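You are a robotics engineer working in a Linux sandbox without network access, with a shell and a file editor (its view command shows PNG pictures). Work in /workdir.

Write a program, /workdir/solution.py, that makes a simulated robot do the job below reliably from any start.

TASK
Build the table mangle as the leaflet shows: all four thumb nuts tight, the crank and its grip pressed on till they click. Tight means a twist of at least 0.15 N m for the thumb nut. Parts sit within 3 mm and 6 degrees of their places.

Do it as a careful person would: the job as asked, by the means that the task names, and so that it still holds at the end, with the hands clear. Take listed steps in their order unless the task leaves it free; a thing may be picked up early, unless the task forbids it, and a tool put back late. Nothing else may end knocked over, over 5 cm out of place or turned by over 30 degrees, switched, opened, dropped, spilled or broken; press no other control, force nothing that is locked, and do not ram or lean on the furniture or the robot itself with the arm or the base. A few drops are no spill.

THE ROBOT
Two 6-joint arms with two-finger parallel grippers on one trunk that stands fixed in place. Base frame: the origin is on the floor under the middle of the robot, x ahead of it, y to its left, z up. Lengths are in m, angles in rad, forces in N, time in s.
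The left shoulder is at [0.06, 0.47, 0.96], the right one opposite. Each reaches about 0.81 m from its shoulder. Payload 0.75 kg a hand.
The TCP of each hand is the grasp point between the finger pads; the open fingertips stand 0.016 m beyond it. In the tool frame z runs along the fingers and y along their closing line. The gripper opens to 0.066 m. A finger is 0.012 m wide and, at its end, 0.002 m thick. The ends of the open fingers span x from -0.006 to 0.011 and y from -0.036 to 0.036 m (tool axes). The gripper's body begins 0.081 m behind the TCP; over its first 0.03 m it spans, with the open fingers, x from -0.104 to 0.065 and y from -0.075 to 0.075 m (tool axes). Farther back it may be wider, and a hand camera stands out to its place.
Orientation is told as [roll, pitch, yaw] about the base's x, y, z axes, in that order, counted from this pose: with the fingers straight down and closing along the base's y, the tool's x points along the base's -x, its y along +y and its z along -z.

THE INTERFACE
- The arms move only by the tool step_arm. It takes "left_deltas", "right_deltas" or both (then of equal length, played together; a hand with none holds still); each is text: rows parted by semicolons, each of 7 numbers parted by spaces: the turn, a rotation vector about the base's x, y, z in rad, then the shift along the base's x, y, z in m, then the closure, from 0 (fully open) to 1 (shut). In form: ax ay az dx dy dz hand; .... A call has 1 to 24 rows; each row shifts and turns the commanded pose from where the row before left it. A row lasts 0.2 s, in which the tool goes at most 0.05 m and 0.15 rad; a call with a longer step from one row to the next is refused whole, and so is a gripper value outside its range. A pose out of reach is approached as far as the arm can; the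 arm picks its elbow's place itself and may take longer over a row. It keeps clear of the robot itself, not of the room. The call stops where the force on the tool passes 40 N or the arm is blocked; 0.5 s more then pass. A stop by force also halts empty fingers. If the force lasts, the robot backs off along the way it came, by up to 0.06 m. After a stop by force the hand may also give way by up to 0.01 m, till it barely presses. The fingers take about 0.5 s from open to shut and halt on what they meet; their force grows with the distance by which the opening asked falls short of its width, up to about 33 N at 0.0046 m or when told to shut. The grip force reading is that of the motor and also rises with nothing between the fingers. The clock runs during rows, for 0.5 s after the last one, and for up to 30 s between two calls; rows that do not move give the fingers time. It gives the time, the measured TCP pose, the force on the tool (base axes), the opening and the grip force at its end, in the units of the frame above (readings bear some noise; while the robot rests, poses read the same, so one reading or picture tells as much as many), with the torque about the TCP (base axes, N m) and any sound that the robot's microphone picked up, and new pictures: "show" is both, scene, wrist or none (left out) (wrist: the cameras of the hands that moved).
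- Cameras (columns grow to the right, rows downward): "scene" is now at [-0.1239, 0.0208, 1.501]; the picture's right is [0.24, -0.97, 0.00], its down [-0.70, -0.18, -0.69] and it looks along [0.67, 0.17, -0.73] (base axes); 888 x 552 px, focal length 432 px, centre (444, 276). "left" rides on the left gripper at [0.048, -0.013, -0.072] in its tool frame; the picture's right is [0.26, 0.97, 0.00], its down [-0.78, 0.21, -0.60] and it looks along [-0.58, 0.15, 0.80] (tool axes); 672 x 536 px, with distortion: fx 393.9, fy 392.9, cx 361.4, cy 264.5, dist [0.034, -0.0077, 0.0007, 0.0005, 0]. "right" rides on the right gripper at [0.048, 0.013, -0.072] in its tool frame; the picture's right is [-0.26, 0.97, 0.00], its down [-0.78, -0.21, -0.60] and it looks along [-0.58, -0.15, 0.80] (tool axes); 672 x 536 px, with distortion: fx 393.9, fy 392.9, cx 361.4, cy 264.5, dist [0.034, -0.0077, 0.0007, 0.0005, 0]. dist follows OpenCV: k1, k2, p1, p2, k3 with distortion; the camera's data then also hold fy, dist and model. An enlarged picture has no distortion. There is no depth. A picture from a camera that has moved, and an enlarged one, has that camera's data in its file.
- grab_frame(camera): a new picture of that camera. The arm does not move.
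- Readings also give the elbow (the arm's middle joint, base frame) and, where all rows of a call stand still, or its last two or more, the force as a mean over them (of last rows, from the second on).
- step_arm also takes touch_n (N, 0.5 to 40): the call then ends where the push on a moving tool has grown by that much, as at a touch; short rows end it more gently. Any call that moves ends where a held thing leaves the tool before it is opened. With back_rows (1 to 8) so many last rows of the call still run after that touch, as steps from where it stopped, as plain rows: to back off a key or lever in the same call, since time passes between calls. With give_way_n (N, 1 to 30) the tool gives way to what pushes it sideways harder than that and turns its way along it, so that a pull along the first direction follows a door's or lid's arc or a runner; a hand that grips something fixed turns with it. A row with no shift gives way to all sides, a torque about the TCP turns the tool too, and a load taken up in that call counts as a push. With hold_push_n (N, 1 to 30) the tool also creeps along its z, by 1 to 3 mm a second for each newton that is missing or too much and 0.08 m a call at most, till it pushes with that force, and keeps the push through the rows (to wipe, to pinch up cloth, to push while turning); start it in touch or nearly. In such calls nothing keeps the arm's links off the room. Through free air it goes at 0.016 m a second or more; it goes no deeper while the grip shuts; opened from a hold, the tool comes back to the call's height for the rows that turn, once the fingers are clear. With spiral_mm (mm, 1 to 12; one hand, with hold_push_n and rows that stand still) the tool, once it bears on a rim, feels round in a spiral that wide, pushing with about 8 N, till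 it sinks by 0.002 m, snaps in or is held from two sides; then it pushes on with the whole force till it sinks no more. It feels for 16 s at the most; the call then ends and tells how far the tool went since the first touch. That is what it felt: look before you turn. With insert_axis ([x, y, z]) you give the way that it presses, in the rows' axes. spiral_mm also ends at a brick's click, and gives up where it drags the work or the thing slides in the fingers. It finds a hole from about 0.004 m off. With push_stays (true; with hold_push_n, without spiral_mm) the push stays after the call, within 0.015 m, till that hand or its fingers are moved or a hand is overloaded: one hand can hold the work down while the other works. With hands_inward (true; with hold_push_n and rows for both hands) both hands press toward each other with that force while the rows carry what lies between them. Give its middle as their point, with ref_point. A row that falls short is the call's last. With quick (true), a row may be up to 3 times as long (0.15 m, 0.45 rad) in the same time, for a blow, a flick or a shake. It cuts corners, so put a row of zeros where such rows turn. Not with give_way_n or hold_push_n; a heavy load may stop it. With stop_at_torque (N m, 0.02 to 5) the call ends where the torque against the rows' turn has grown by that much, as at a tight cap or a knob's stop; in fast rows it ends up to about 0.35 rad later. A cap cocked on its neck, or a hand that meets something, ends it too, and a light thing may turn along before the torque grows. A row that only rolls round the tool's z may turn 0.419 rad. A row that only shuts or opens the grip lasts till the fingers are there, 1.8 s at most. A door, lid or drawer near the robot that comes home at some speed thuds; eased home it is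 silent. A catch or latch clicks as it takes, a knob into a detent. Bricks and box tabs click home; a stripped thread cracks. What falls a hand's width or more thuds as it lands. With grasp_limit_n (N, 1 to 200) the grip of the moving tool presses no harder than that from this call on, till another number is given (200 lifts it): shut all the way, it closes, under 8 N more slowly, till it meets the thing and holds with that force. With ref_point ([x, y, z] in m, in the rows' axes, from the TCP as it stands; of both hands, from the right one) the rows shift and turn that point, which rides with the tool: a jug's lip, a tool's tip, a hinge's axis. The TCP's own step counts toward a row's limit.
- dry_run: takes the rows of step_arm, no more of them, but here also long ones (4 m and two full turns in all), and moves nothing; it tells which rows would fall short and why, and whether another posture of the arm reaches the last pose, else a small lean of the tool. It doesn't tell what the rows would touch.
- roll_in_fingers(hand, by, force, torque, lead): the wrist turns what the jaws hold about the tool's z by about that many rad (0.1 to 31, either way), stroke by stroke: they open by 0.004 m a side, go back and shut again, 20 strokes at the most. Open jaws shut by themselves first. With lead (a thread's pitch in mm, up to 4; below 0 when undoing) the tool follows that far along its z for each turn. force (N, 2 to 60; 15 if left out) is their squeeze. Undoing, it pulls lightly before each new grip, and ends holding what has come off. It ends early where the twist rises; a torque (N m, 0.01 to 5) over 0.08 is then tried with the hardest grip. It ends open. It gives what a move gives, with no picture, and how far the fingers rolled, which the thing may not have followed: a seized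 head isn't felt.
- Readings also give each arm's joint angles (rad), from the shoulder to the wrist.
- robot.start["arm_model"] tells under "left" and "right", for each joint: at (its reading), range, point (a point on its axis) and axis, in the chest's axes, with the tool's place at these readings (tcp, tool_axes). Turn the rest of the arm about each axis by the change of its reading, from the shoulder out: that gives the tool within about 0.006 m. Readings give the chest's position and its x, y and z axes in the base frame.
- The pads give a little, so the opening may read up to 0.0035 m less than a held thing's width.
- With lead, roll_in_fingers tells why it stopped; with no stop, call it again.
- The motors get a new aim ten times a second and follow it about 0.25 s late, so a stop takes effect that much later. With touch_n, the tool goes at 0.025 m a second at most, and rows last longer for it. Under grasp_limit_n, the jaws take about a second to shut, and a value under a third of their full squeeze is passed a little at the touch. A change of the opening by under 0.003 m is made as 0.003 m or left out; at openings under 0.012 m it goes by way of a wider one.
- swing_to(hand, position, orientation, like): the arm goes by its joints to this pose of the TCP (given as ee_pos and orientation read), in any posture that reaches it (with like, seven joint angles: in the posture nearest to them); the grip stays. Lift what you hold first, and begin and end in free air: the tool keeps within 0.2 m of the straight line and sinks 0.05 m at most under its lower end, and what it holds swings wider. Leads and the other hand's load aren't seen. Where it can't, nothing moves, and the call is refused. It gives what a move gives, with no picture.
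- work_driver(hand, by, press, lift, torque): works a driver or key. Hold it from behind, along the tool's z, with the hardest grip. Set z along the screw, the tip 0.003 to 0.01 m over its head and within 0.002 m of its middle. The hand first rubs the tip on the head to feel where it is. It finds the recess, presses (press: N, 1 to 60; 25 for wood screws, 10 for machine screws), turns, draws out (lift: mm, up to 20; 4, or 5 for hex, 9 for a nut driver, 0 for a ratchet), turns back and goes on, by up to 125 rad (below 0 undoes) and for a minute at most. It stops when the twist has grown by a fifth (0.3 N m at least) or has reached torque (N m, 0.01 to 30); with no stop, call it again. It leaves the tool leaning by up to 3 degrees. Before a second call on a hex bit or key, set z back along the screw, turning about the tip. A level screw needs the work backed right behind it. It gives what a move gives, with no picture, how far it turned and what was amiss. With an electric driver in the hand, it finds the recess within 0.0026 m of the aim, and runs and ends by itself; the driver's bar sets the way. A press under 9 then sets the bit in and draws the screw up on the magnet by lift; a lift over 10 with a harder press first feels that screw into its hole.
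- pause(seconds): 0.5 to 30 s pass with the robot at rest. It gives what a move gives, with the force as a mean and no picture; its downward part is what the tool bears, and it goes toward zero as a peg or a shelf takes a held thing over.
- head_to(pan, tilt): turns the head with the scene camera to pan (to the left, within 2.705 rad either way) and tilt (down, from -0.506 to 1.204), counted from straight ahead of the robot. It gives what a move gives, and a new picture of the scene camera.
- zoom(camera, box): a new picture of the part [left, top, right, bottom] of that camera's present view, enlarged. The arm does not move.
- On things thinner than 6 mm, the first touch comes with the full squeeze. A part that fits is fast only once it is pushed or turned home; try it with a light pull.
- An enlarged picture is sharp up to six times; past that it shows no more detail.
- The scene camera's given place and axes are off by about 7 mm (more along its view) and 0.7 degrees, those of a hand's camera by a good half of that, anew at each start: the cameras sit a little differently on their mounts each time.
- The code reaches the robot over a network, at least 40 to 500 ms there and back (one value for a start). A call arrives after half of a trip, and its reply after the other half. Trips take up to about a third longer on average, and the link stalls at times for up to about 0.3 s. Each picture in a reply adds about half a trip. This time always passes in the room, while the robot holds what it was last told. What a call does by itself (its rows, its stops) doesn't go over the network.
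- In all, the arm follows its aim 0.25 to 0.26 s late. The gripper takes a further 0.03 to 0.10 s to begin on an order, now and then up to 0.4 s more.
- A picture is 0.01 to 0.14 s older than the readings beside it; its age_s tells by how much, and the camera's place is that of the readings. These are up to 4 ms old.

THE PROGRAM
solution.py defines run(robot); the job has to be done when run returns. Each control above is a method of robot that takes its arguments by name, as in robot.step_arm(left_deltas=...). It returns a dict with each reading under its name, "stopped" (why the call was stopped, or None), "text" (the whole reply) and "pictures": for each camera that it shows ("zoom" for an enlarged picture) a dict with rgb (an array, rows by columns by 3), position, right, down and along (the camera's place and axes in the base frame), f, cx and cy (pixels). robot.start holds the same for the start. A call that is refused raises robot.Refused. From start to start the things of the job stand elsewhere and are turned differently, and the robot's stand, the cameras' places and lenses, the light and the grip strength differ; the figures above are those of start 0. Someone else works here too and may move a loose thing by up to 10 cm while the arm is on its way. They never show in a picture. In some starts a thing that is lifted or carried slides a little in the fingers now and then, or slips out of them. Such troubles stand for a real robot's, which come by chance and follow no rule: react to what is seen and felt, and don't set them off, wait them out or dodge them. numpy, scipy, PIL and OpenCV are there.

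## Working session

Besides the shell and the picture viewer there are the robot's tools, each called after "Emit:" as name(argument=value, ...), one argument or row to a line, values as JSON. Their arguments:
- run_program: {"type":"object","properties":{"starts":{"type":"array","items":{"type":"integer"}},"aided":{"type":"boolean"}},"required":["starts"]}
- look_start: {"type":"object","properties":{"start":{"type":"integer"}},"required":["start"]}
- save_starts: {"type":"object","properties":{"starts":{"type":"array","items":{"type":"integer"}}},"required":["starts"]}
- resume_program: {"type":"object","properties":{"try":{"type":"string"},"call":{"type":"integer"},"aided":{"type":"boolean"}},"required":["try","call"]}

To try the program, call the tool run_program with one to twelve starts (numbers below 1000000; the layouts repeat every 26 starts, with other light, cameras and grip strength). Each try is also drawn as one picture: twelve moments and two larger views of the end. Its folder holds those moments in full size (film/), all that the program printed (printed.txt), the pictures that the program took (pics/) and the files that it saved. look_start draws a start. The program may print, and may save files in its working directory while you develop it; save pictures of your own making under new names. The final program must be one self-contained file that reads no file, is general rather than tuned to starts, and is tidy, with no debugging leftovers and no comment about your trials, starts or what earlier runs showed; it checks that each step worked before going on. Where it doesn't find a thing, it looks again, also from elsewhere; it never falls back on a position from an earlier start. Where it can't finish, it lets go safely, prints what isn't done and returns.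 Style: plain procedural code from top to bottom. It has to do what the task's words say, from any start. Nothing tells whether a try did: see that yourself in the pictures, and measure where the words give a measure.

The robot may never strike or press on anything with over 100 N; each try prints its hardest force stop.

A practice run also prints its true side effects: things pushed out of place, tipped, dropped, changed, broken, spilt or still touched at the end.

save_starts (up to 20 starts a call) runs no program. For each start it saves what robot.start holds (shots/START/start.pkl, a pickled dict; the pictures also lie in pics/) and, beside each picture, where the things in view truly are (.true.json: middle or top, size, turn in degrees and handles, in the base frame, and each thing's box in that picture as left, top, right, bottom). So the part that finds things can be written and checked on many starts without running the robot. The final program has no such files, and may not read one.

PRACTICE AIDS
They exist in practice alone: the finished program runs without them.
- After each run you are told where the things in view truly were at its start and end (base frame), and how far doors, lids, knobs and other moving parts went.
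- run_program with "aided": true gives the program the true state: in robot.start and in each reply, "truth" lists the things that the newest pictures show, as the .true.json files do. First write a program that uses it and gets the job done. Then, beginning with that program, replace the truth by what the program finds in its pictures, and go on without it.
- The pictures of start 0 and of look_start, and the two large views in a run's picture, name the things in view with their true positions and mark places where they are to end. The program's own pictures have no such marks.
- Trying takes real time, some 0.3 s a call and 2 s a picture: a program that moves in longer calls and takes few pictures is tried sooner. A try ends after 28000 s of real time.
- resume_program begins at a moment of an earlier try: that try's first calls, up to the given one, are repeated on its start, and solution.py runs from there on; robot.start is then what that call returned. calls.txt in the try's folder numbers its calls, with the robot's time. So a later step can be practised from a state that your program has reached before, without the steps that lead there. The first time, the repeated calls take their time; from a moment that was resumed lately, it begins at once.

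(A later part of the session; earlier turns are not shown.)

Emit:
run_program(
  starts=[338,360,321,325,328,329],
)

```text
start 338: the program ran to its end; ended at 833 s after 504 calls; force stops 6, the hardest at 40 N; side effects: none; picture: runs/041_start338/film.png
truly, at the start (base frame, m): drip pan middle [0.618, -0.075, 0.76], turned -90.0 degrees; side frame middle [0.613, 0.405, 0.829], turned -90.0 degrees; lower bearing middle [0.541, 0.471, 0.761], turned 23.0 degrees; upper bearing middle [0.445, 0.404, 0.766], turned -168.0 degrees; rubber buffer middle [0.473, -0.047, 0.759], turned 48.0 degrees; side frame middle [0.613, 0.48, 0.829], turned -90.0 degrees; lower bearing middle [0.488, 0.474, 0.761], turned -94.0 degrees; upper bearing middle [0.428, 0.48, 0.766], turned -90.0 degrees; rubber buffer middle [0.533, -0.072, 0.759], turned 163.0 degrees; drive roller middle [0.417, 0.14, 0.774], turned 0.0 degrees; top roller middle [0.487, 0.15, 0.774], turned 0.0 degrees; top bar middle [0.528, 0.33, 0.763], turned 0.0 degrees; thumb nut middle [0.394, -0.208, 0.757], turned 5.0 degrees; thumb nut middle [0.524, 0.009, 0.757], turned 42.0 degrees; thumb nut middle [0.503, -0.145, 0.757], turned 124.0 degrees; thumb nut middle [0.394, -0.104, 0.757], turned 98.0 degrees
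truly, at the end (base frame, m): drip pan middle [0.608, 0.149, 0.776], turned -90.0 degrees; side frame middle [0.588, -0.019, 0.829], turned -135.0 degrees; lower bearing middle [0.541, 0.471, 0.761], turned 23.0 degrees; upper bearing middle [0.445, 0.404, 0.766], turned -168.0 degrees; rubber buffer middle [0.473, -0.047, 0.759], turned 48.0 degrees; side frame middle [0.613, 0.48, 0.829], turned -90.0 degrees; lower bearing middle [0.488, 0.474, 0.761], turned -94.0 degrees; upper bearing middle [0.428, 0.48, 0.766], turned -90.0 degrees; rubber buffer middle [0.533, -0.072, 0.759], turned 163.0 degrees; drive roller middle [0.417, 0.14, 0.774], turned 0.0 degrees; top roller middle [0.487, 0.15, 0.774], turned 0.0 degrees; top bar middle [0.528, 0.33, 0.763], turned 0.0 degrees; thumb nut middle [0.394, -0.208, 0.757], turned 5.0 degrees; thumb nut middle [0.524, 0.009, 0.757], turned 42.0 degrees; thumb nut middle [0.503, -0.145, 0.757], turned 124.0 degrees; thumb nut middle [0.394, -0.104, 0.757], turned 98.0 degrees
Not done: the frame isn't mounted; the frame isn't mounted; the lower bearing isn't mounted; the lower bearing isn't mounted; the drive roller isn't mounted; the top roller isn't mounted; the upper bearing isn't mounted; the upper bearing isn't mounted; the buffer isn't mounted; the buffer isn't mounted; the top bar isn't mounted; the thumb nut isn't mounted; the thumb nut isn't mounted; the thumb nut isn't mounted; the thumb nut isn't mounted; the crank isn't mounted; the grip isn't mounted.

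start 360: the program ran to its end; ended at 2425 s after 1305 calls; force stops 0; side effects: none; picture: runs/041_start360/film.png
truly, at the start (base frame, m): drip pan middle [0.568, 0.025, 0.76], turned -90.0 degrees; side frame middle [0.563, 0.505, 0.829], turned -90.0 degrees; lower bearing middle [0.348, 0.498, 0.761], turned -19.0 degrees; upper bearing middle [0.342, 0.423, 0.766], turned -177.0 degrees; rubber buffer middle [0.432, 0.099, 0.759], turned 84.0 degrees; side frame middle [0.563, 0.58, 0.829], turned -90.0 degrees; upper bearing middle [0.365, 0.609, 0.766], turned 21.0 degrees; rubber buffer middle [0.409, 0.013, 0.759], turned -20.0 degrees; drive roller middle [0.367, 0.241, 0.774], turned 0.0 degrees; top roller middle [0.437, 0.25, 0.774], turned 0.0 degrees; top bar middle [0.478, 0.43, 0.763], turned 0.0 degrees; thumb nut middle [0.335, -0.014, 0.757], turned -65.0 degrees; thumb nut middle [0.508, -0.098, 0.757], turned 84.0 degrees; thumb nut middle [0.351, 0.057, 0.757], turned -144.0 degrees; thumb nut middle [0.424, -0.037, 0.757], turned -29.0 degrees; crank middle [0.57, -0.097, 0.773], turned -180.0 degrees
truly, at the end (base frame, m): drip pan middle [0.558, 0.251, 0.776], turned -90.0 degrees; side frame middle [0.558, 0.155, 0.845], turned -90.0 degrees; lower bearing middle [0.559, 0.155, 0.813], turned -90.0 degrees; upper bearing middle [0.559, 0.345, 0.883], turned -90.0 degrees; rubber buffer middle [0.558, 0.155, 0.899], turned 90.0 degrees; side frame middle [0.559, 0.345, 0.845], turned -90.0 degrees; lower bearing middle [0.558, 0.345, 0.813], turned -90.0 degrees; upper bearing middle [0.559, 0.156, 0.883], turned -90.0 degrees; rubber buffer middle [0.559, 0.346, 0.899], turned 90.0 degrees; drive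 roller middle [0.559, 0.242, 0.826], turned -180.0 degrees; top roller middle [0.559, 0.252, 0.866], turned 0.0 degrees; top bar middle [0.56, 0.251, 0.922], turned -90.0 degrees; thumb nut middle [0.583, 0.345, 0.924], turned -69.0 degrees; thumb nut middle [0.535, 0.345, 0.924], turned 46.0 degrees; thumb nut middle [0.534, 0.155, 0.924], turned -151.0 degrees; thumb nut middle [0.582, 0.155, 0.924], turned 5.0 degrees
The mangle is built.

start 321: the program ran to its end; ended at 2293 s after 1224 calls; force stops 6, the hardest at 50 N; side effects: none; picture: runs/041_start321/film.png
truly, at the start (base frame, m): drip pan middle [0.468, -0.075, 0.76], turned -90.0 degrees; side frame middle [0.463, 0.405, 0.829], turned -90.0 degrees; upper bearing middle [0.278, 0.405, 0.766], turned -90.0 degrees; rubber buffer middle [0.394, -0.078, 0.759], turned -100.0 degrees; side frame middle [0.463, 0.48, 0.829], turned -90.0 degrees; lower bearing middle [0.338, 0.514, 0.761], turned -155.0 degrees; upper bearing middle [0.36, 0.454, 0.766], turned -84.0 degrees; rubber buffer middle [0.417, -0.218, 0.759], turned 52.0 degrees; drive roller middle [0.267, 0.14, 0.774], turned 0.0 degrees; top roller middle [0.337, 0.15, 0.774], turned 0.0 degrees; top bar middle [0.378, 0.33, 0.763], turned 0.0 degrees; thumb nut middle [0.233, -0.061, 0.757], turned -171.0 degrees; thumb nut middle [0.249, -0.145, 0.757], turned 115.0 degrees; thumb nut middle [0.324, -0.039, 0.757], turned -61.0 degrees; thumb nut middle [0.348, -0.201, 0.757], turned -1.0 degrees; crank middle [0.512, -0.205, 0.761], turned -165.0 degrees
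truly, at the end (base frame, m): drip pan middle [0.459, 0.15, 0.776], turned -90.0 degrees; side frame middle [0.459, 0.245, 0.845], turned -90.0 degrees; lower bearing middle [0.459, 0.246, 0.813], turned -90.0 degrees; upper bearing middle [0.459, 0.055, 0.882], turned 90.0 degrees; rubber buffer middle [0.459, 0.056, 0.898], turned -90.0 degrees; side frame middle [0.459, 0.055, 0.845], turned -90.0 degrees; lower bearing middle [0.459, 0.056, 0.813], turned 90.0 degrees; upper bearing middle [0.459, 0.245, 0.882], turned -90.0 degrees; rubber buffer middle [0.459, 0.245, 0.898], turned -90.0 degrees; drive roller middle [0.458, 0.143, 0.826], turned 0.0 degrees; top roller middle [0.46, 0.152, 0.866], turned 0.0 degrees; top bar middle [0.46, 0.151, 0.922], turned -90.0 degrees; thumb nut middle [0.483, 0.245, 0.924], turned -145.0 degrees; thumb nut middle [0.435, 0.245, 0.924], turned 81.0 degrees; thumb nut middle [0.483, 0.055, 0.924], turned -55.0 degrees; thumb nut middle [0.435, 0.055, 0.924], turned -58.0 degrees
The mangle is built.

start 325: the program ran to its end; ended at 2703 s after 1275 calls; force stops 0; side effects: none; picture: runs/041_start325/film.png
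truly, at the start (base frame, m): drip pan middle [0.518, -0.025, 0.76], turned -90.0 degrees; side frame middle [0.513, 0.455, 0.829], turned -90.0 degrees; lower bearing middle [0.392, 0.566, 0.761], turned -5.0 degrees; upper bearing middle [0.328, 0.455, 0.766], turned -90.0 degrees; rubber buffer middle [0.362, -0.064, 0.759], turned -134.0 degrees; side frame middle [0.513, 0.53, 0.829], turned -90.0 degrees; lower bearing middle [0.402, 0.503, 0.761], turned -99.0 degrees; upper bearing middle [0.293, 0.505, 0.766], turned -15.0 degrees; rubber buffer middle [0.304, -0.055, 0.759], turned 97.0 degrees; drive roller middle [0.317, 0.191, 0.774], turned 0.0 degrees; top roller middle [0.387, 0.2, 0.774], turned 0.0 degrees; top bar middle [0.428, 0.38, 0.763], turned 0.0 degrees; thumb nut middle [0.347, -0.167, 0.757], turned 123.0 degrees; thumb nut middle [0.302, -0.168, 0.757], turned 95.0 degrees; thumb nut middle [0.312, -0.112, 0.757], turned 9.0 degrees; thumb nut middle [0.365, -0.121, 0.757], turned -86.0 degrees
truly, at the end (base frame, m): drip pan middle [0.51, 0.2, 0.776], turned -90.0 degrees; side frame middle [0.509, 0.106, 0.845], turned -90.0 degrees; lower bearing middle [0.509, 0.296, 0.813], turned -90.0 degrees; upper bearing middle [0.508, 0.105, 0.883], turned 90.0 degrees; rubber buffer middle [0.508, 0.105, 0.899], turned -90.0 degrees; side frame middle [0.509, 0.296, 0.845], turned -90.0 degrees; lower bearing middle [0.509, 0.105, 0.813], turned 90.0 degrees; upper bearing middle [0.509, 0.296, 0.883], turned -90.0 degrees; rubber buffer middle [0.509, 0.295, 0.899], turned 90.0 degrees; drive roller middle [0.509, 0.193, 0.826], turned 0.0 degrees; top roller middle [0.509, 0.201, 0.866], turned 0.0 degrees; top bar middle [0.509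, 0.201, 0.922], turned -90.0 degrees; thumb nut middle [0.485, 0.296, 0.924], turned 173.0 degrees; thumb nut middle [0.485, 0.106, 0.924], turned 160.0 degrees; thumb nut middle [0.533, 0.106, 0.924], turned 13.0 degrees; thumb nut middle [0.533, 0.296, 0.924], turned -65.0 degrees
The mangle is built.

start 328: the program ran to its end; ended at 3596 s after 1740 calls; force stops 0; side effects: none; picture: runs/041_start328/film.png
truly, at the start (base frame, m): drip pan middle [0.491, -0.068, 0.76], turned -91.0 degrees; side frame middle [0.513, 0.405, 0.829], turned -90.0 degrees; lower bearing middle [0.385, 0.406, 0.761], turned 125.0 degrees; upper bearing middle [0.299, 0.433, 0.766], turned -50.0 degrees; rubber buffer middle [0.445, -0.194, 0.759], turned 43.0 degrees; side frame middle [0.513, 0.48, 0.829], turned -90.0 degrees; upper bearing middle [0.443, 0.503, 0.766], turned 22.0 degrees; rubber buffer middle [0.373, -0.169, 0.759], turned 94.0 degrees; drive roller middle [0.317, 0.14, 0.774], turned 0.0 degrees; top roller middle [0.387, 0.15, 0.774], turned 0.0 degrees; top bar middle [0.428, 0.33, 0.763], turned 0.0 degrees; thumb nut middle [0.406, -0.214, 0.757], turned 177.0 degrees; thumb nut middle [0.402, -0.019, 0.757], turned 95.0 degrees; thumb nut middle [0.573, -0.145, 0.757], turned 60.0 degrees; thumb nut middle [0.353, -0.028, 0.757], turned -130.0 degrees; crank middle [0.579, -0.203, 0.757], turned -101.0 degrees
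truly, at the end (base frame, m): drip pan middle [0.509, 0.151, 0.776], turned -90.0 degrees; side frame middle [0.509, 0.246, 0.845], turned -90.0 degrees; lower bearing middle [0.509, 0.246, 0.813], turned 90.0 degrees; upper bearing middle [0.509, 0.056, 0.882], turned 90.0 degrees; rubber buffer middle [0.509, 0.245, 0.899], turned -89.0 degrees; side frame middle [0.509, 0.056, 0.845], turned -90.0 degrees; lower bearing middle [0.509, 0.056, 0.813], turned -90.0 degrees; upper bearing middle [0.509, 0.245, 0.883], turned 90.0 degrees; rubber buffer middle [0.509, 0.056, 0.898], turned -90.0 degrees; drive roller middle [0.51, 0.143, 0.826], turned 0.0 degrees; top roller middle [0.509, 0.15, 0.866], turned 0.0 degrees; top bar middle [0.509, 0.151, 0.922], turned -90.0 degrees; thumb nut middle [0.485, 0.246, 0.924], turned -152.0 degrees; thumb nut middle [0.533, 0.056, 0.924], turned 59.0 degrees; thumb nut middle [0.485, 0.056, 0.924], turned 27.0 degrees; thumb nut middle [0.533, 0.246, 0.924], turned -109.0 degrees
The mangle is built.

start 329: the program ran to its end; ended at 2298 s after 1252 calls; force stops 0; side effects: none; picture: runs/041_start329/film.png
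truly, at the start (base frame, m): drip pan middle [0.468, -0.075, 0.76], turned -90.0 degrees; side frame middle [0.463, 0.405, 0.829], turned -90.0 degrees; lower bearing middle [0.357, 0.511, 0.761], turned -26.0 degrees; upper bearing middle [0.278, 0.405, 0.766], turned -90.0 degrees; rubber buffer middle [0.233, -0.055, 0.759], turned -80.0 degrees; side frame middle [0.463, 0.48, 0.829], turned -90.0 degrees; lower bearing middle [0.244, 0.505, 0.761], turned -47.0 degrees; upper bearing middle [0.306, 0.452, 0.766], turned -44.0 degrees; rubber buffer middle [0.372, -0.059, 0.759], turned -45.0 degrees; drive roller middle [0.267, 0.14, 0.774], turned 0.0 degrees; top roller middle [0.337, 0.15, 0.774], turned 0.0 degrees; top bar middle [0.378, 0.33, 0.763], turned 0.0 degrees; thumb nut middle [0.386, -0.135, 0.757], turned 135.0 degrees; thumb nut middle [0.303, -0.104, 0.757], turned -49.0 degrees; thumb nut middle [0.357, -0.015, 0.757], turned 168.0 degrees; thumb nut middle [0.376, -0.192, 0.757], turned 1.0 degrees
truly, at the end (base frame, m): drip pan middle [0.459, 0.149, 0.776], turned -90.0 degrees; side frame middle [0.459, 0.245, 0.845], turned -90.0 degrees; lower bearing middle [0.458, 0.246, 0.813], turned -90.0 degrees; upper bearing middle [0.458, 0.056, 0.883], turned 90.0 degrees; rubber buffer middle [0.458, 0.056, 0.899], turned 90.0 degrees; side frame middle [0.458, 0.055, 0.845], turned -90.0 degrees; lower bearing middle [0.458, 0.055, 0.813], turned 90.0 degrees; upper bearing middle [0.458, 0.246, 0.883], turned -90.0 degrees; rubber buffer middle [0.458, 0.245, 0.899], turned 90.0 degrees; drive roller middle [0.458, 0.143, 0.826], turned 180.0 degrees; top roller middle [0.459, 0.151, 0.866], turned 0.0 degrees; top bar middle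 [0.459, 0.151, 0.922], turned -90.0 degrees; thumb nut middle [0.434, 0.055, 0.924], turned 136.0 degrees; thumb nut middle [0.482, 0.055, 0.924], turned -24.0 degrees; thumb nut middle [0.483, 0.245, 0.924], turned -177.0 degrees; thumb nut middle [0.435, 0.245, 0.924], turned -52.0 degrees
The mangle is built.
```

```bash
cd /workdir; for d in runs/041_*; do echo $d $(grep "END real" $d/log.txt) $(tail -1 $d/log.txt); done; grep -n "STEP\|plan\|STOPPED\|study\|STUDY\|fit_part\|pick =\|SET_ASIDE\|insert =\|slide_in =\|seated\|found\|offer =" runs/041_start338/log.txt | cut -c1-200 | head -120
```

```text
runs/041_start321 1224 2292 END real 4463 cpu 312 1224 2292 origin [454.8 152.4 756.7] [(array([ 0.4, 0.2, 0. , -1.4, -0.9, 1.3]), array([-6.3, 1.2, 6.9])), (array([-0.2, -0. , 0.1, 1. , 1.6, -0.7]), array([3. , 0.6, 7.7]))]
runs/041_start325 1275 2701 END real 5212 cpu 328 1275 2701 origin [509.7 197.9 757. ] [(array([ 1.2, 0.3, -0.1, -3.9, -1.7, 1.7]), array([-4.5, -5. , 7.1])), (array([ 0.9, 0.1, 0.6, -2.5, 0.4, -3.6]), array([ 6.7, -1.7, 7.2]))]
runs/041_start328 1740 3595 END real 6841 cpu 640 1740 3595 origin [500.2 145.3 760.5] [(array([ 0.1, -0. , -0.1, -0.3, -1.5, -1.5]), array([-14.2, -4.9, 9.7])), (array([ 1.8, 0.2, 0. , -5.4, -0.4, -0.2]), array([-9.6, -1.7, 11.2]))]
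runs/041_start329 1252 2297 END real 4757 cpu 307 1252 2297 origin [460.5 151. 753.9] [(array([-0.6, -0.3, 0.1, 1.9, -2.4, -1.8]), array([-6.4, 3.7, 2.4])), (array([ 0.1, 0.1, -0.2, -0.4, -2.8, 3.2]), array([-8.2, 0.8, 2.3]))]
runs/041_start338 504 833 END real 1388 cpu 99 504 833 origin [609.4 148.2 754.2] [(array([ 0.8, -0. , -0.2, -2.6, -0.9, -0.3]), array([-3.7, -3.7, 1.8])), (array([-0.6, -0.1, -0.1, 1.7, 0.9, -2.2]), array([ 3.4, -2.5, 3.4]))]
runs/041_start360 1305 2424 END real 5138 cpu 341 1305 2424 origin [562.3 249.6 746.2] [(array([ 0.1, -0.4, 0.4, -0.1, -0.3, 0.6]), array([ 4.9, -0.2, -4.2])), (array([ 0.3, -0. , -0. , -1.6, -1.3, -0.6]), array([-2.6, 0.8, -4.7]))]
4:   7   12   found top roller [-121.5    0.2   24. ] [ 0. -0.  0.] r0.82 
5:   7   12   found frame [  5.4 255.4  -0. ] [ 0.1 -0.2  0. ] r0.79 
6:   7   12   found frame [  4.9 330.1  -0. ] [-0.  -0.1  0. ] r0.79 
7:   7   12   found top bar [-80.2 180.   -0. ] [ 0.  -0.1 90. ] r0.73 
8:   7   12   found drive roller [-191.7    0.1   24. ] [0. 0. 0.] r0.72 
9:   7   12   found drip pan [   9.2 -225.1   -0. ] [-0.2  0.1 -0.1] r0.69 
10:   7   12   found buffer [ -74.9 -222.1   -0. ] [   0.    -0.  -106.4] r0.76 
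11:   7   12   found thumb nut [-214.3 -254.    -0. ] [ 0.  -0.   0.2] r0.75 
12:   7   12   found buffer [-135. -197.   -0.] [ -0.1   0.  137.9] r0.75 
13:   7   12   found grip [-182.7 -361.1   11. ] [ -0.   -0.  101.2] r0.73 
14:   7   12   found thumb nut [-214.2 -358.2   -0. ] [-0. -0.  0.] r0.72 
15:   7   12   found thumb nut [-105.1 -295.2   -0. ] [0.  0.  0.3] r0.72 
16:   7   12   found thumb nut [ -84.1 -141.    -0. ] [ 0.  -0.   0.5] r0.72 
17:   7   12   found lower bearing [-67.  321.2  -0. ] [ -0.   -0.1 113.6] r0.61 
18:   7   12   found lower bearing [-120.2  324.2   -0. ] [ 0.1 -0.  -4.4] r0.60 
19:   7   12   found upper bearing [-180.3  330.1   -0. ] [ -0.1  -0.1 179.8] r0.56 
20:   7   12   found upper bearing [-163.3  254.2   -0. ] [  0.1  -0.1 -77.6] r0.52 
21:   7   12   found crank [ 108.4 -345.     1.4] [-122.2  -34.2 -100.4] r0.46 lean
53:  24   84  === STEP 0 ('drip pan', 0) real 155 cpu 34
54:  24   84  plan drip pan [   9.6 -225.1   -0.4] [-0.   0.1  0. ] 0.2s right cost 7.6 n2 w1 z@pick [-0.  8. -6.] z@stop [ 0.  8. -6.] [-156.2  -25.    44. ]
74:  50  126  pick = True
75:  50  126  plan drip pan [   4.8 -227.    34. ] [-0.4  1.7  0.1] 0.1s right cost 7.0 n2 w1 z@pick [-0.  8. -7.] z@stop [ 0.  8. -6.] [-156.2  -25.    44. ]
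86:  62  146  plan drip pan [-153.5  -25.4   44. ] [0. 0. 0.] 0.0s left cost 0.5 n1 w1 z@pick [ 0. -3. -9.] z@stop [ 0. -3. -9.] goal
106:  83  179  pick = True
107:  83  179  plan drip pan [-154.8  -25.3   85.4] [ 0.4  1.5 -0.7] 0.0s left cost 0.3 n1 w1 z@pick [-0. -3. -9.] z@stop [ 0. -3. -9.] goal
121:  92  189    offer = True
144: 121  224    slide_in = True
145: 121  224   insert = True
152: 131  242   seated True [-0.2 -0.3 15.5] [ 0.1 -0.1 -0.3] seat [-0.1 -0.  16.2] [-0.  0. -0.]
153: 131  242  fit_part = True
154: 131  242  === STEP 1 ('frame', -1) real 403 cpu 52
155: 131  242  plan frame [  5.  255.6   0.1] [ 0.2 -0.2  0.5] 0.0s left cost 2.9 n1 w16 z@pick [ 8.  0. -6.] z@stop [ 8. -0. -6.] goal
156: 131  242  plan frame [  5.  330.2  -0. ] [ 0.  -0.2  0.1] 0.0s left cost 4.5 n1 w16 z@pick [ 6.  0. -8.] z@stop [ 6. -0. -8.] goal
176: 150  274  pick = True
177: 150  274  plan frame [  2.4 254.8  37.8] [ 0.  -1.4  3. ] 0.0s left cost 0.5 n1 w16 z@pick [ 8.  0. -7.] z@stop [ 7. -0. -7.] goal
195: 169  303    offer = True
206: 180  320         STOPPED step_arm stopped in row 3 (left hand): the force on the tool passed its limit at 40 N (the readings are from after the stop); the commanded pose is now the measured one
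220: 196  344    slide_in = False
233: 208  359    offer = True
258: 242  410    slide_in = False
261: 244  413   insert = False
262: 244  413  fit_part = False
263: 244  413  plan frame [  6.7 -97.2  47.2] [-0.3 -2.  -0.4] 0.0s left cost 0.6 n1 w16 z@pick [ 8. -0. -7.] z@stop [ 7. -0. -7.] goal
278: 256  428    offer = True
301: 281  467    slide_in = False
314: 293  481    offer = True
339: 323  527    slide_in = False
342: 325  530   insert = False
343: 325  530  fit_part = False
344: 325  530  plan frame [  8.7 -98.2  49.9] [-0.4 -1.7 -0.4] 0.0s left cost 0.7 n1 w16 z@pick [ 7. -0. -7.] z@stop [ 7. -0. -7.] goal
360: 336  543    offer = True
402: 381  614    slide_in = False
421: 410  652    offer = True
444: 434  691    slide_in = False
447: 436  693   insert = False
448: 436  693  fit_part = False
449: 436  693  SET_ASIDE
451: 437  696     STOPPED step_arm stopped in row 6 (left hand): the force on the tool passed its limit at 40 N (the readings are from after the stop); the commanded pose is now the measured one
463: 447  711  plan frame [ -12.3 -176.3    1. ] [ -0.6  -1.5 -29.7] 0.0s left cost 1.4 n1 w16 z@pick [ 7. -4. -6.] z@stop [ 8. -0. -6.] goal
464: 447  711  plan frame [  5.3 329.9   0. ] [ 0.  -0.1 -0.1] 0.0s left cost 5.1 n1 w16 z@pick [ 6. -0. -8.] z@stop [ 6. -0. -8.] goal
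465: 447  711  STUDY
480: 458  742   found frame [  -8.1 -177.7    0.4] [  0.   -0.1 -31. ] r0.71 lean
482: 458  742  plan frame [  5.2 329.8   0. ] [ 0.  -0.1 -0. ] 0.0s left cost 5.1 n1 w16 z@pick [ 6.  0. -8.] z@stop [ 6.  0. -8.] goal
483: 458  742  plan frame [  -8.1 -177.7    0.4] [  0.   -0.1 -31. ] 0.0s left cost 1.2 n1 w16 z@pick [ 7. -4. -6.] z@stop [ 8.  0. -6.] goal
502: 480  793     STOPPED step_arm stopped in row 2 (left hand): the force on the tool passed its limit at 40 N (the readings are from after the stop); the commanded pose is now the measured one
506: 482  794  pick = True
507: 482  794  plan frame [ -20.5 -165.6    5.7] [  1.6   3.8 -29.1] 0.0s left cost 0.6 n1 w16 z@pick [ 6. -4. -7.] z@stop [ 8. -0. -6.] goal
510: 483  796     STOPPED step_arm stopped in row 3 (left hand): the force on the tool passed its limit at 40 N (the readings are from after the stop); the commanded pose is now the measured one
512: 484  797   insert = False
513: 484  797  fit_part = False
514: 484  797  plan frame [ -22. -155.    3.] [  1.9   4.9 -25.5] 0.0s left cost 0.6 n1 w16 z@pick [ 6. -3. -7.] z@stop [ 8. -0. -6.] goal
517: 485  798     STOPPED step_arm stopped in row 4 (left hand): the force on the tool passed its limit at 40 N (the readings are from after the stop); the commanded pose is now the measured one
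519: 486  799   insert = False
520: 486  799  fit_part = False
521: 486  799  plan frame [ -20.9 -132.6    3.7] [  2.2   5.9 -16.6] 0.0s left cost 0.6 n1 w16 z@pick [ 7. -2. -7.] z@stop [ 8. -0. -6.] goal
524: 487  800     STOPPED step_arm stopped in row 3 (left hand): the force on the tool passed its limit at 40 N (the readings are from after the stop); the commanded pose is now the measured one
526: 488  801   insert = False
527: 488  801  fit_part = False
528: 488  801  SET_ASIDE
```

View /workdir/runs/041_start338/film.png

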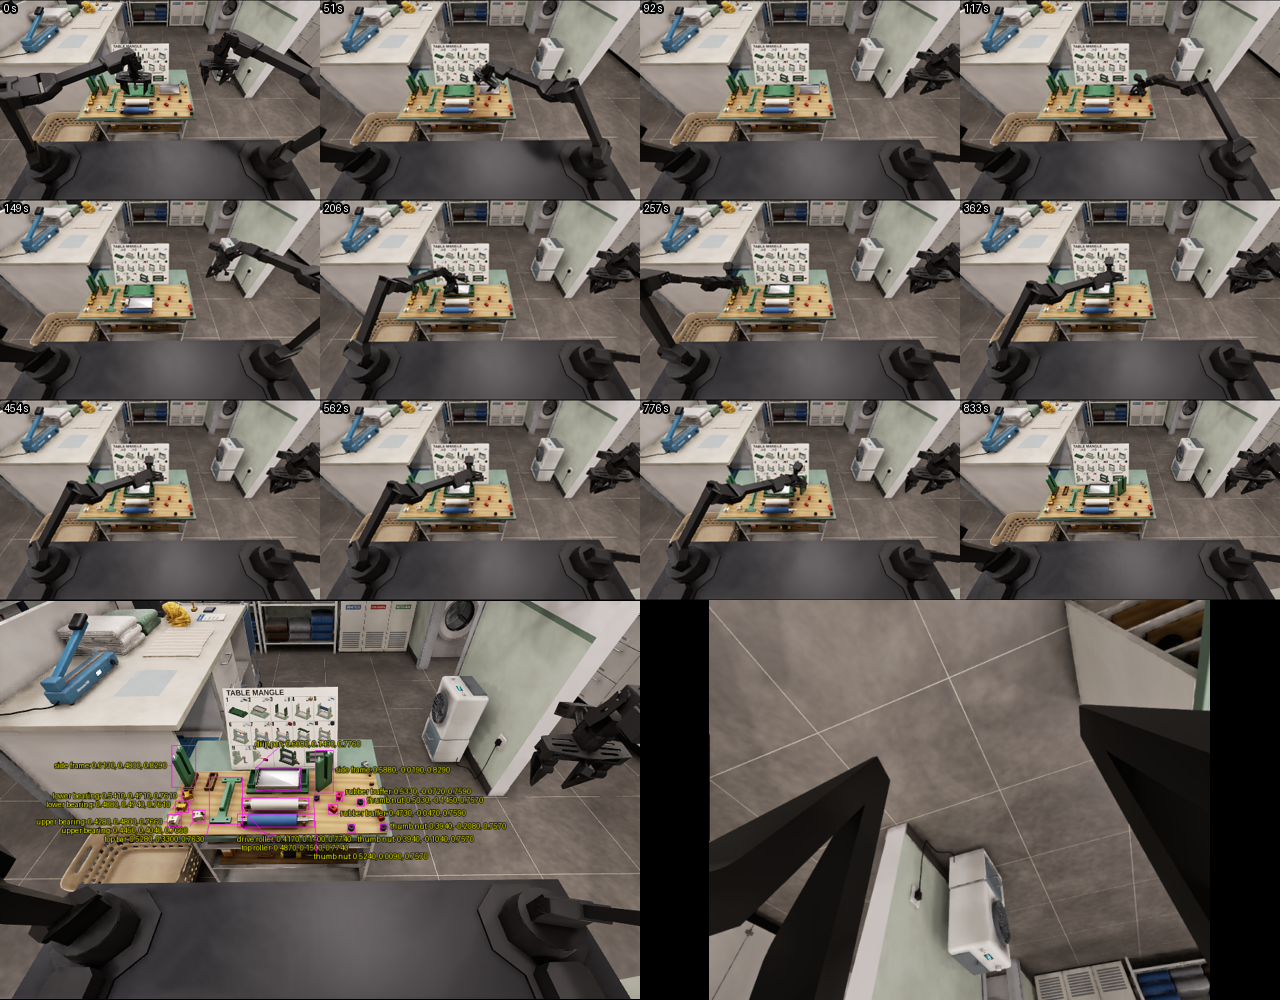

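```bash
cd /workdir && sed -n 176,262p runs/041_start338/log.txt | cut -c1-190; echo ......; sed -n 449,545p runs/041_start338/log.txt | cut -c1-170
```

```text
 150  274  pick = True
 150  274  plan frame [  2.4 254.8  37.8] [ 0.  -1.4  3. ] 0.0s left cost 0.5 n1 w16 z@pick [ 8.  0. -7.] z@stop [ 7. -0. -7.] goal
 150  274  FIT_PART
 150  274   INSERT
 152  282    move l 25 by [   1.2 -350.7   20.1] miss [ 0.1 -0.5  0.4] F [6.4, -8.5, -3.4] 
 153  282    look l 0.3s [-0.5 -0.1 -0.1] [-0.1  0.   0.1] | held 0.71/218 [0.2 0.  0.4] [0.  0.6 0.1] | base 0.00/0 [ 0. -0. -0.] [0. 0. 0.]
 153  282    OFFER
 154  284     move l 3 by [  0.3   0.9 -13.1] miss [ 0.6  1.  -3.4] F [2.7, -3.9, -4.9] 
 155  284     look l 0.3s [-0.1 -0.   0.3] [ 0. -0.  0.] | held 0.71/217 [-0.1  0.   0.2] [0.  0.1 0. ] | base 0.00/0 [ 0. -0. -0.] [0. 0. 0.]
 155  284     LINE_UP
 155  284     line_up = True
 156  286     move l 2 by [-0.7 -0.8 -5.9] miss [-2.5 -0.5 -2.2] F [-8.0, 7.9, -7.7] 
 157  286     look l 0.3s [-0.1 -0.  -0.1] [-0. -0.  0.] | held 0.72/216 [-0.1  0.   0.1] [ 0.  -0.1  0. ] | base 0.00/0 [ 0. -0. -0.] [0. 0. 0.]
 157  286     LINE_UP
 162  295      settle [ 2.6  0.2  0.7 -0.4 -0.   0.6] -> 1.9 in 5
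 163  295      look l 0.3s [-0.2 -0.   0. ] [-0. -0.  0.] | held 0.71/217 [-0.1  0.   0.1] [0. 0. 0.] | base 0.00/0 [ 0. -0. -0.] [0. 0. 0.]
 168  303      settle [ 0.3 -1.8 -0.3 -0.2 -0.  -0.2] -> 1.3 in 5
 169  303      look l 0.3s [ 0.  -0.   0.2] [ 0. -0. -0.] | held 0.72/216 [-0.1  0.   0.1] [ 0. -0. -0.] | base 0.00/0 [ 0. -0. -0.] [0. 0. 0.]
 169  303     line_up = True
 169  303    offer = True
 169  303    SLIDE_IN
 170  305      move l 4 by [ 1.2 -0.4 -8.4] miss [ 1.7 -0.7  6.8] F [-12.2, 13.8, -5.1] C
 172  306      look l 0.3s [-0.4 -0.  -0.1] [0. 0. 0.] | held 0.73/216 [-0.  0.  0.] [-0.  0.  0.] | base 0.00/0 [ 0. -0. -0.] [0. 0. 0.]
 173  312       move l 21 by [-2.6  1.7 -2.1] miss [ 2.1 -0.6 -0.5] F [2.4, -3.9, -3.8] C
 173  312      rub [ 1.8  0.1 21.2]
 174  314      move l 4 by [-2.1  0.8 -7.9] miss [ 2.3 -1.1  6.4] F [-0.3, 0.8, -3.0] C
 176  315      look l 0.3s [-0.2 -0.   0. ] [ 0. -0. -0.] | held 0.72/216 [ 0.  0. -0.] [ 0.  0. -0.] | base 0.00/0 [ 0. -0. -0.] [0. 0. 0.]
 177  317      move l 2 by [-0.  -0.1  3. ] miss [ 2.3 -3.2  9. ] F [9.4, -10.8, 0.1] C
 178  317      look l 0.3s [-0.3 -0.   0.1] [-0.  0.  0.] | held 0.74/216 [-0.2  0.   0.2] [-0.  0. -0.] | base 0.00/0 [ 0. -0. -0.] [0. 0. 0.]
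 178  317      LINE_UP
 180  320         STOPPED step_arm stopped in row 3 (left hand): the force on the tool passed its limit at 40 N (the readings are from after the stop); the commanded pose is now the measured
 184  326       settle [-8.3  7.2 -3.   1.4  1.2 -0.3] -> 1.9 in 6
 185  326       look l 0.3s [ 0.2 -0.   0.5] [ 0.  -0.1 -0. ] | held 0.72/216 [ 0.1  0.  -0.1] [0.  0.1 0. ] | base 0.00/0 [ 0. -0. -0.] [0. 0. 0.]
 187  329       settle [ 1.2 -1.   0.3 -0.5 -0.6  0.5] -> 0.7 in 2
 188  329       look l 0.3s [-0.1 -0.  -0.1] [ 0.  0. -0.] | held 0.72/216 [ 0.  0. -0.] [-0.  0.  0.] | base 0.00/0 [ 0. -0. -0.] [0. 0. 0.]
 188  329      line_up = True
 189  332      move l 6 by [  0.2   0.3 -14.8] miss [0.6 0.6 3.4] F [-1.7, 1.5, -3.2] C
 190  334      move l 3 by [-0.6 -0.6 -7. ] miss [0.4 0.1 6.3] F [-5.1, 4.5, -3.5] C
 192  335      look l 0.3s [-0.2 -0.  -0.2] [-0.1 -0.   0. ] | held 0.72/216 [0.  0.1 0.2] [-0.1  0.2  0. ] | base 0.00/0 [ 0. -0. -0.] [0. 0. 0.]
 193  341       move l 21 by [-0.4 -0.3 -2.3] miss [0.2 0.2 2.3] F [-3.1, 3.4, -1.8] C
 193  341      rub [ 0.8 -0.3 19.3]
 194  343      move l 4 by [-0.2 -0.  -9. ] miss [0.4 0.  7.7] F [-2.1, 0.3, -0.3] C
 196  344      look l 0.3s [-0.  -0.   0.2] [ 0. -0. -0.] | held 0.72/221 [-0.5  0.1  0.2] [-0.  -0.5 -0. ] | base 0.00/0 [ 0. -0. -0.] [0. 0. 0.]
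 196  344     slide_to 13.0 False [ 3.1 -0.4 18.8]
 196  344    slide_in = False
 197  347    move l 3 by [-0.1 -0.3 13.1] miss [-0.4  1.4 -4.4] F [1.6, -2.4, -3.6] 
 198  347    look l 0.3s [-0.2 -0.   0. ] [ 0.  0. -0.] | held 0.71/223 [-0.2  0.   0.1] [ 0.  -0.2  0. ] | base 0.00/0 [ 0. -0. -0.] [0. 0. 0.]
 198  347    OFFER
 200  349     look l 0.3s [-0.  0. -0.] [ 0.  0. -0.] | held 0.71/222 [0.1 0.  0. ] [0.  0.1 0. ] | base 0.00/0 [ 0. -0. -0.] [0. 0. 0.]
 200  349     LINE_UP
 200  349     line_up = True
 201  351     move l 2 by [-0.7 -0.5 -8.7] miss [-0.3  1.3  1.9] F [-8.1, 9.8, -4.9] 
 202  351     look l 0.3s [-0.  -0.   0.1] [-0.1 -0.   0.1] | held 0.72/222 [-0.  0.  0.] [0. 0. 0.] | base 0.00/0 [ 0. -0. -0.] [0. 0. 0.]
 202  351     LINE_UP
 207  359      settle [ 0.1 -1.3 -0.6  0.1  0.1 -0.5] -> 1.0 in 5
 208  359      look l 0.3s [-0.2 -0.  -0.1] [-0.  0.  0.] | held 0.72/222 [-0.1  0.   0.1] [ 0. -0. -0.] | base 0.00/0 [ 0. -0. -0.] [0. 0. 0.]
 208  359     line_up = True
 208  359    offer = True
 208  359    SLIDE_IN
 209  362      move l 5 by [  0.6   0.9 -11.6] miss [ 1.8 -0.7  5.8] F [-13.3, 14.7, -4.6] C
 211  363      look l 0.3s [ 0.  -0.   0.2] [ 0. -0.  0.] | held 0.73/219 [ 0.2  0.1 -0. ] [-0.1  0.2  0.1] | base 0.00/0 [ 0. -0. -0.] [0. 0. 0.]
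 212  369       move l 21 by [-2.   0.5 -2.1] miss [ 1.7 -1.4  1.5] F [12.0, -14.1, -0.8] C
 212  369      rub [ 3.3 -2.6 19.4]
 213  371      move l 3 by [-1.7  1.5 -6.8] miss [ 1.5 -1.1  6.2] F [6.1, -7.8, -0.2] C
 215  372      look l 0.3s [-0.1 -0.  -0.1] [ 0. -0. -0.] | held 0.74/222 [-0.1  0.   0.1] [-0.  -0.2  0. ] | base 0.00/0 [ 0. -0. -0.] [0. 0. 0.]
 216  374      move l 2 by [-0.  -0.1  3. ] miss [-0.   0.8 -3.3] F [11.4, -13.7, -2.9] C
 217  374      look l 0.3s [-0.  -0.   0.1] [ 0. -0. -0.] | held 0.73/222 [-0.  0. -0.] [-0. -0.  0.] | base 0.00/0 [ 0. -0. -0.] [0. 0. 0.]
 217  374      LINE_UP
 222  382       settle [-4.6  1.5  0.7  0.6  2.9  0.2] -> 0.9 in 5
 223  382       look l 0.3s [-0.  -0.   0.1] [ 0. -0.  0.] | held 0.70/222 [-0.2 -0.   0.4] [ 0.1 -0.1 -0.1] | base 0.00/0 [ 0. -0. -0.] [0. 0. 0.]
 228  390       settle [-0.5  0.6 -0.7  0.6  0.1 -0.1] -> 2.2 in 5
 229  390       look l 0.3s [-0.2 -0.  -0.1] [ 0.  0. -0.] | held 0.72/222 [-0.3 -0.1  0. ] [ 0.1 -0.3 -0.1] | base 0.00/0 [ 0. -0. -0.] [0. 0. 0.]
 234  398       settle [-1.5  1.9 -0.7  0.7  0.8  0.4] -> 1.2 in 5
 235  398       look l 0.3s [-0.1 -0.   0.1] [-0. -0.  0.] | held 0.70/223 [ 0.1 -0.   0.1] [ 0.   0.2 -0. ] | base 0.00/0 [ 0. -0. -0.] [0. 0. 0.]
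 235  398      line_up = True
 236  401      move l 5 by [  0.8   0.3 -11.2] miss [-0.1 -1.5  6.8] F [-4.0, 4.1, -2.0] C
 238  402      look l 0.3s [-0.1 -0.  -0.1] [-0.  0.  0.] | held 0.72/222 [-0.1  0.  -0.1] [ 0.  -0.2 -0. ] | base 0.00/0 [ 0. -0. -0.] [0. 0. 0.]
 239  408       move l 21 by [-0.3  0.8 -1.8] miss [ 2.3 -0.7  1.9] F [16.7, -19.1, -1.0] C
 239  408      rub [ 4.7 -0.9 18.4]
 240  410      move l 4 by [-2.3  0.9 -7.8] miss [ 1.4 -1.4  6.8] F [-0.2, -0.9, -3.3] C
 242  410      look l 0.4s [-0.1 -0.  -0.1] [-0.  0.  0.] | held 0.71/224 [-0.1  0.1 -0.1] [-0.1 -0.2  0.1] | base 0.00/0 [ 0. -0. -0.] [0. 0. 0.]
 242  410     slide_to 13.0 False [ 5.  -1.7 17.8]
 242  410    slide_in = False
 243  413    move l 3 by [-0.1 -0.3 14.1] miss [ 0.6 -0.1 -1.4] F [8.3, -8.1, -4.7] 
 244  413    look l 0.4s [0.2 0.  0. ] [ 0.  -0.1 -0. ] | held 0.69/226 [-0.1  0.  -0. ] [-0.  -0.2  0. ] | base 0.00/0 [ 0. -0. -0.] [0. 0. 0.]
 244  413   insert = False
 244  413  fit_part = False
......
 436  693  SET_ASIDE
 436  693   PUT_DOWN
 437  696     STOPPED step_arm stopped in row 6 (left hand): the force on the tool passed its limit at 40 N (the readings are from after the stop); the commanded pose is 
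 438  697    move l 18 by [ -1.5 -57.5   0.3] miss [ 1.3 55.9  5.3] F [-1.7, 3.8, -0.9] 
 438  697   PUT_DOWN
 439  700    move l 9 by [-12.4 -64.1 -10.3] miss [1.1 1.3 4.4] F [-10.1, 10.9, -7.2] 
 440  700    look l 0.2s [ 0.  -0.1 -0.2] [ 0.  -0.1 -0. ] | held 0.76/224 [-0.3  0.   0. ] [ 0.  -0.3 -0.1]
 441  703    move l 6 by [ -1.1  -0.4 -40.9] miss [-1.6 -0.8  0.1] F [-2.3, 2.6, -7.0] 
 442  703    look l 0.3s [ 0.9 -0.2 -0.9] [-0.  -0.1 -0. ] | held 0.76/225 [ 0. -0.  0.] [ 0.  0. -0.]
 442  703    settle [ 0.6  1.  -0.7  0.1 -0.  -0.1] -> 1.3 in 0
 443  705    move l 3 by [ 0.7  1.2 -8.6] miss [0.6 0.1 1.5] F [13.5, -15.0, -2.7] C
 445  707    fingers 30.0 -> 29.6 0.0
 446  709    move l 3 by [-7.8  4.9  7.7] miss [ 1.3 -2.7 10.9] F [10.4, -12.4, -1.0] 
 447  711    move l 3 by [-21.8  13.8  20.7] miss [-0.1  1.5  0.5] F [-4.7, 6.4, -1.0] 
 447  711  plan frame [ -12.3 -176.3    1. ] [ -0.6  -1.5 -29.7] 0.0s left cost 1.4 n1 w16 z@pick [ 7. -4. -6.] z@stop [ 8. -0. -6.] goal
 447  711  plan frame [  5.3 329.9   0. ] [ 0.  -0.1 -0.1] 0.0s left cost 5.1 n1 w16 z@pick [ 6. -0. -8.] z@stop [ 6. -0. -8.] goal
 447  711  STUDY
 447  711   SCOUT
 450  723    move l 46 by [-355.6  654.6  153.4] miss [ 0.5 -1.3  2.5] F [-3.7, -3.1, -4.5] 
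 452  731    move r 27 by [150.6 527.4 -96.9] miss [ 2.5  1.4 -4. ] F [9.4, 12.9, 2.5] 
 453  732    fingers 66.0 -> 66.1 0.0
 454  732    look r 0.6s [0.3 0.3 0.2] [0.  0.  0.2] 
 454  732   scout = dict
 454  732   SCOUT
 455  737    move r 13 by [   8.2 -117.1    1.3] miss [-3.8 -3.7  3.7] F [-7.1, -8.5, -5.5] 
 456  737    look r 0.7s [ 0.1 -0.3 -0.3] [ 0.1  0.1 -0. ] 
 456  737   scout = dict
 456  737   SCOUT
 457  742    move r 13 by [118.5 -83.8 -11.3] miss [ 1.1  3.2 -1.3] F [6.6, 4.9, 1.0] 
 458  742    look r 1.0s [-0.4  0.   0.5] [-0.1 -0.2 -0. ] 
 458  742   scout = dict
 458  742   found frame [  -8.1 -177.7    0.4] [  0.   -0.1 -31. ] r0.71 lean
 458  742   find 7.8s missing []
 458  742  plan frame [  5.2 329.8   0. ] [ 0.  -0.1 -0. ] 0.0s left cost 5.1 n1 w16 z@pick [ 6.  0. -8.] z@stop [ 6.  0. -8.] goal
 458  742  plan frame [  -8.1 -177.7    0.4] [  0.   -0.1 -31. ] 0.0s left cost 1.2 n1 w16 z@pick [ 7. -4. -6.] z@stop [ 8.  0. -6.] goal
 458  742  PICK
 458  742   REACH_FOR
 459  756    move r 20 by [-276.6 -329.4  104.3] miss [-0.7 -2.6  2.6] F [-1.7, 1.1, -3.9] 
 460  757    fingers 66.0 -> 65.5 0.0
 463  770    move l 47 by [ 360.8 -656.7 -169.5] miss [0.2 0.2 3. ] F [4.8, -4.2, -0.9] 
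 463  770    CONFIRM
 464  770     look l 0.5s [-0.1  0.5 -0.8] [ 0.  -0.   0.1]  | frame 0.79/207 [-0.5 -0.2 -0. ] [ 0.  -0.4  0.4]
 464  770    confirm = True
 465  771    fingers 30.0 -> 29.6 0.0
 466  774    move l 6 by [ 18.6 -13.2 -20.2] miss [ 1.3  1.2 -4.9] F [8.2, -9.5, -0.2] 
 467  774    look l 0.4s [ 0.7 -0.4  0.4] [ 0.  -0.  -0.1]  | frame 0.75/250 [-0.6  0.5  0.1] [-0.   0.1  0.2]
 469  778    settle [-0.6 -1.8  2.6 -0.2 -0.1  0.1] -> 0.6 in 2
 470  778    look l 0.3s [ 0.5  0.  -0.3] [-0.1  0.1  0.1]  | frame 0.73/234 [-0.  -0.1 -0.1] [ 0.   0.  -0.2]
 471  780    move l 3 by [ 11.2  -6.2 -10.5] miss [-0.7  0.8  0.4] F [-11.0, 11.4, -1.2] 
 472  780    look l 0.4s [-0.1 -0.2  0.2] [-0.   0.1  0. ]  | frame 0.74/254 [ 0.3 -0.2 -0.1] [-0.   0.  -0.2]
 477  788    settle [ 1.1 -0.7 -0.6 -0.  -0.1 -0.1] -> 0.5 in 5
 477  788   reach_for = True
 478  789   fingers 0.0 -> 15.7 33.1
 480  793     STOPPED step_arm stopped in row 2 (left hand): the force on the tool passed its limit at 40 N (the readings are from after the stop); the commanded pose is 
 481  794    move l 3 by [ 3.  -3.8 36.6] miss [ -4.2   5.5 -38.1] F [3.8, -5.1, 0.6] 
 481  794   move l 8 by [-0.6 -1.  44.8] miss [ -4.2   5.5 -38.1] F [3.8, -5.1, 0.6] 
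 482  794   look l 0.4s [ 0.6 -0.1  0.6] [-0.1 -0.2 -0.1] | held 0.74/216 [ 1.4 -0.  -1.1] [-1.   0.3 -1.2]
 482  794  pick = True
 482  794  plan frame [ -20.5 -165.6    5.7] [  1.6   3.8 -29.1] 0.0s left cost 0.6 n1 w16 z@pick [ 6. -4. -7.] z@stop [ 8. -0. -6.] goal
 482  794  FIT_PART
 482  794   INSERT
 483  796     STOPPED step_arm stopped in row 3 (left hand): the force on the tool passed its limit at 40 N (the readings are from after the stop); the commanded pose is 
 484  797    move l 9 by [ 8.7 63.5 52. ] miss [ -8.8 -55.2 -54.5] F [-3.6, 3.7, -0.5] 
 484  797   insert = False
 484  797  fit_part = False
 484  797  plan frame [ -22. -155.    3.] [  1.9   4.9 -25.5] 0.0s left cost 0.6 n1 w16 z@pick [ 6. -3. -7.] z@stop [ 8. -0. -6.] goal
 484  797  FIT_PART
 484  797   INSERT
 485  798     STOPPED step_arm stopped in row 4 (left hand): the force on the tool passed its limit at 40 N (the readings are from after the stop); the commanded pose is 
 486  799    move l 8 by [ 8.9 55.2 54.5] miss [ -7.5 -36.9 -54. ] F [8.0, -10.7, 0.3] 
 486  799   insert = False
 486  799  fit_part = False
 486  799  plan frame [ -20.9 -132.6    3.7] [  2.2   5.9 -16.6] 0.0s left cost 0.6 n1 w16 z@pick [ 7. -2. -7.] z@stop [ 8. -0. -6.] goal
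 486  799  FIT_PART
 486  799   INSERT
 487  800     STOPPED step_arm stopped in row 3 (left hand): the force on the tool passed its limit at 40 N (the readings are from after the stop); the commanded pose is 
 488  801    move l 7 by [ 7.6 36.9 54. ] miss [ -9.3 -31.4 -54.5] F [1.4, -3.7, 1.6] 
 488  801   insert = False
 488  801  fit_part = False
 488  801  SET_ASIDE
 488  801   PUT_DOWN
 489  804    move l 7 by [  5.4 -37.3  48.4] miss [ 0.7 -2.2  5.4] F [18.2, -15.0, -1.3] 
 490  804    look l 0.4s [-0.1  0.5 -0. ] [0.1 0.  0.1] | held 0.68/228 [ 2.5 -0.4  0.1] [ 0.  -5.1 -0.5]
 491  807    move l 5 by [  3.4  -3.1 -38.5] miss [0.3 1.4 3.5] F [-17.8, 15.7, -6.7] 
 492  807    look l 0.3s [ 1.  -0.3 -0.7] [-0.1  0.1 -0. ] | held 0.66/228 [0.1 0.  0. ] [-0.  0. -0.]
 497  815    settle [-1.1 -1.  -1.7  0.2 -0.2  0.2] -> 1.9 in 5
 498  817    move l 1 by [ 0.7 -0.5 -1.8] miss [-1.7  0.1  1.8] F [6.9, -5.2, 1.3] C
 500  818    fingers 30.0 -> 29.6 0.1
 501  820    move l 3 by [-5.4  5.2  9.4] miss [-1.   1.1  0.8] F [-2.8, 2.6, -2.9] 
 502  822    move l 3 by [-15.   14.   25.9] miss [0.8 0.5 0.3] F [-8.0, 7.2, -4.0] 
 504  833  move l 42 by [-371.1  659.3  145.9] miss [-1.2 -1.2  2.9] F [0.9, 5.3, 4.6] 
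 504  833  END real 1388 cpu 99
 504  833  origin [609.4 148.2 754.2] [(array([ 0.8, -0. , -0.2, -2.6, -0.9, -0.3]), array([-3.7, -3.7,  1.8])), (array([-0.6, -0.1, -0.1,  1.7,  0.9, -2.2]), array([ 3.4
```

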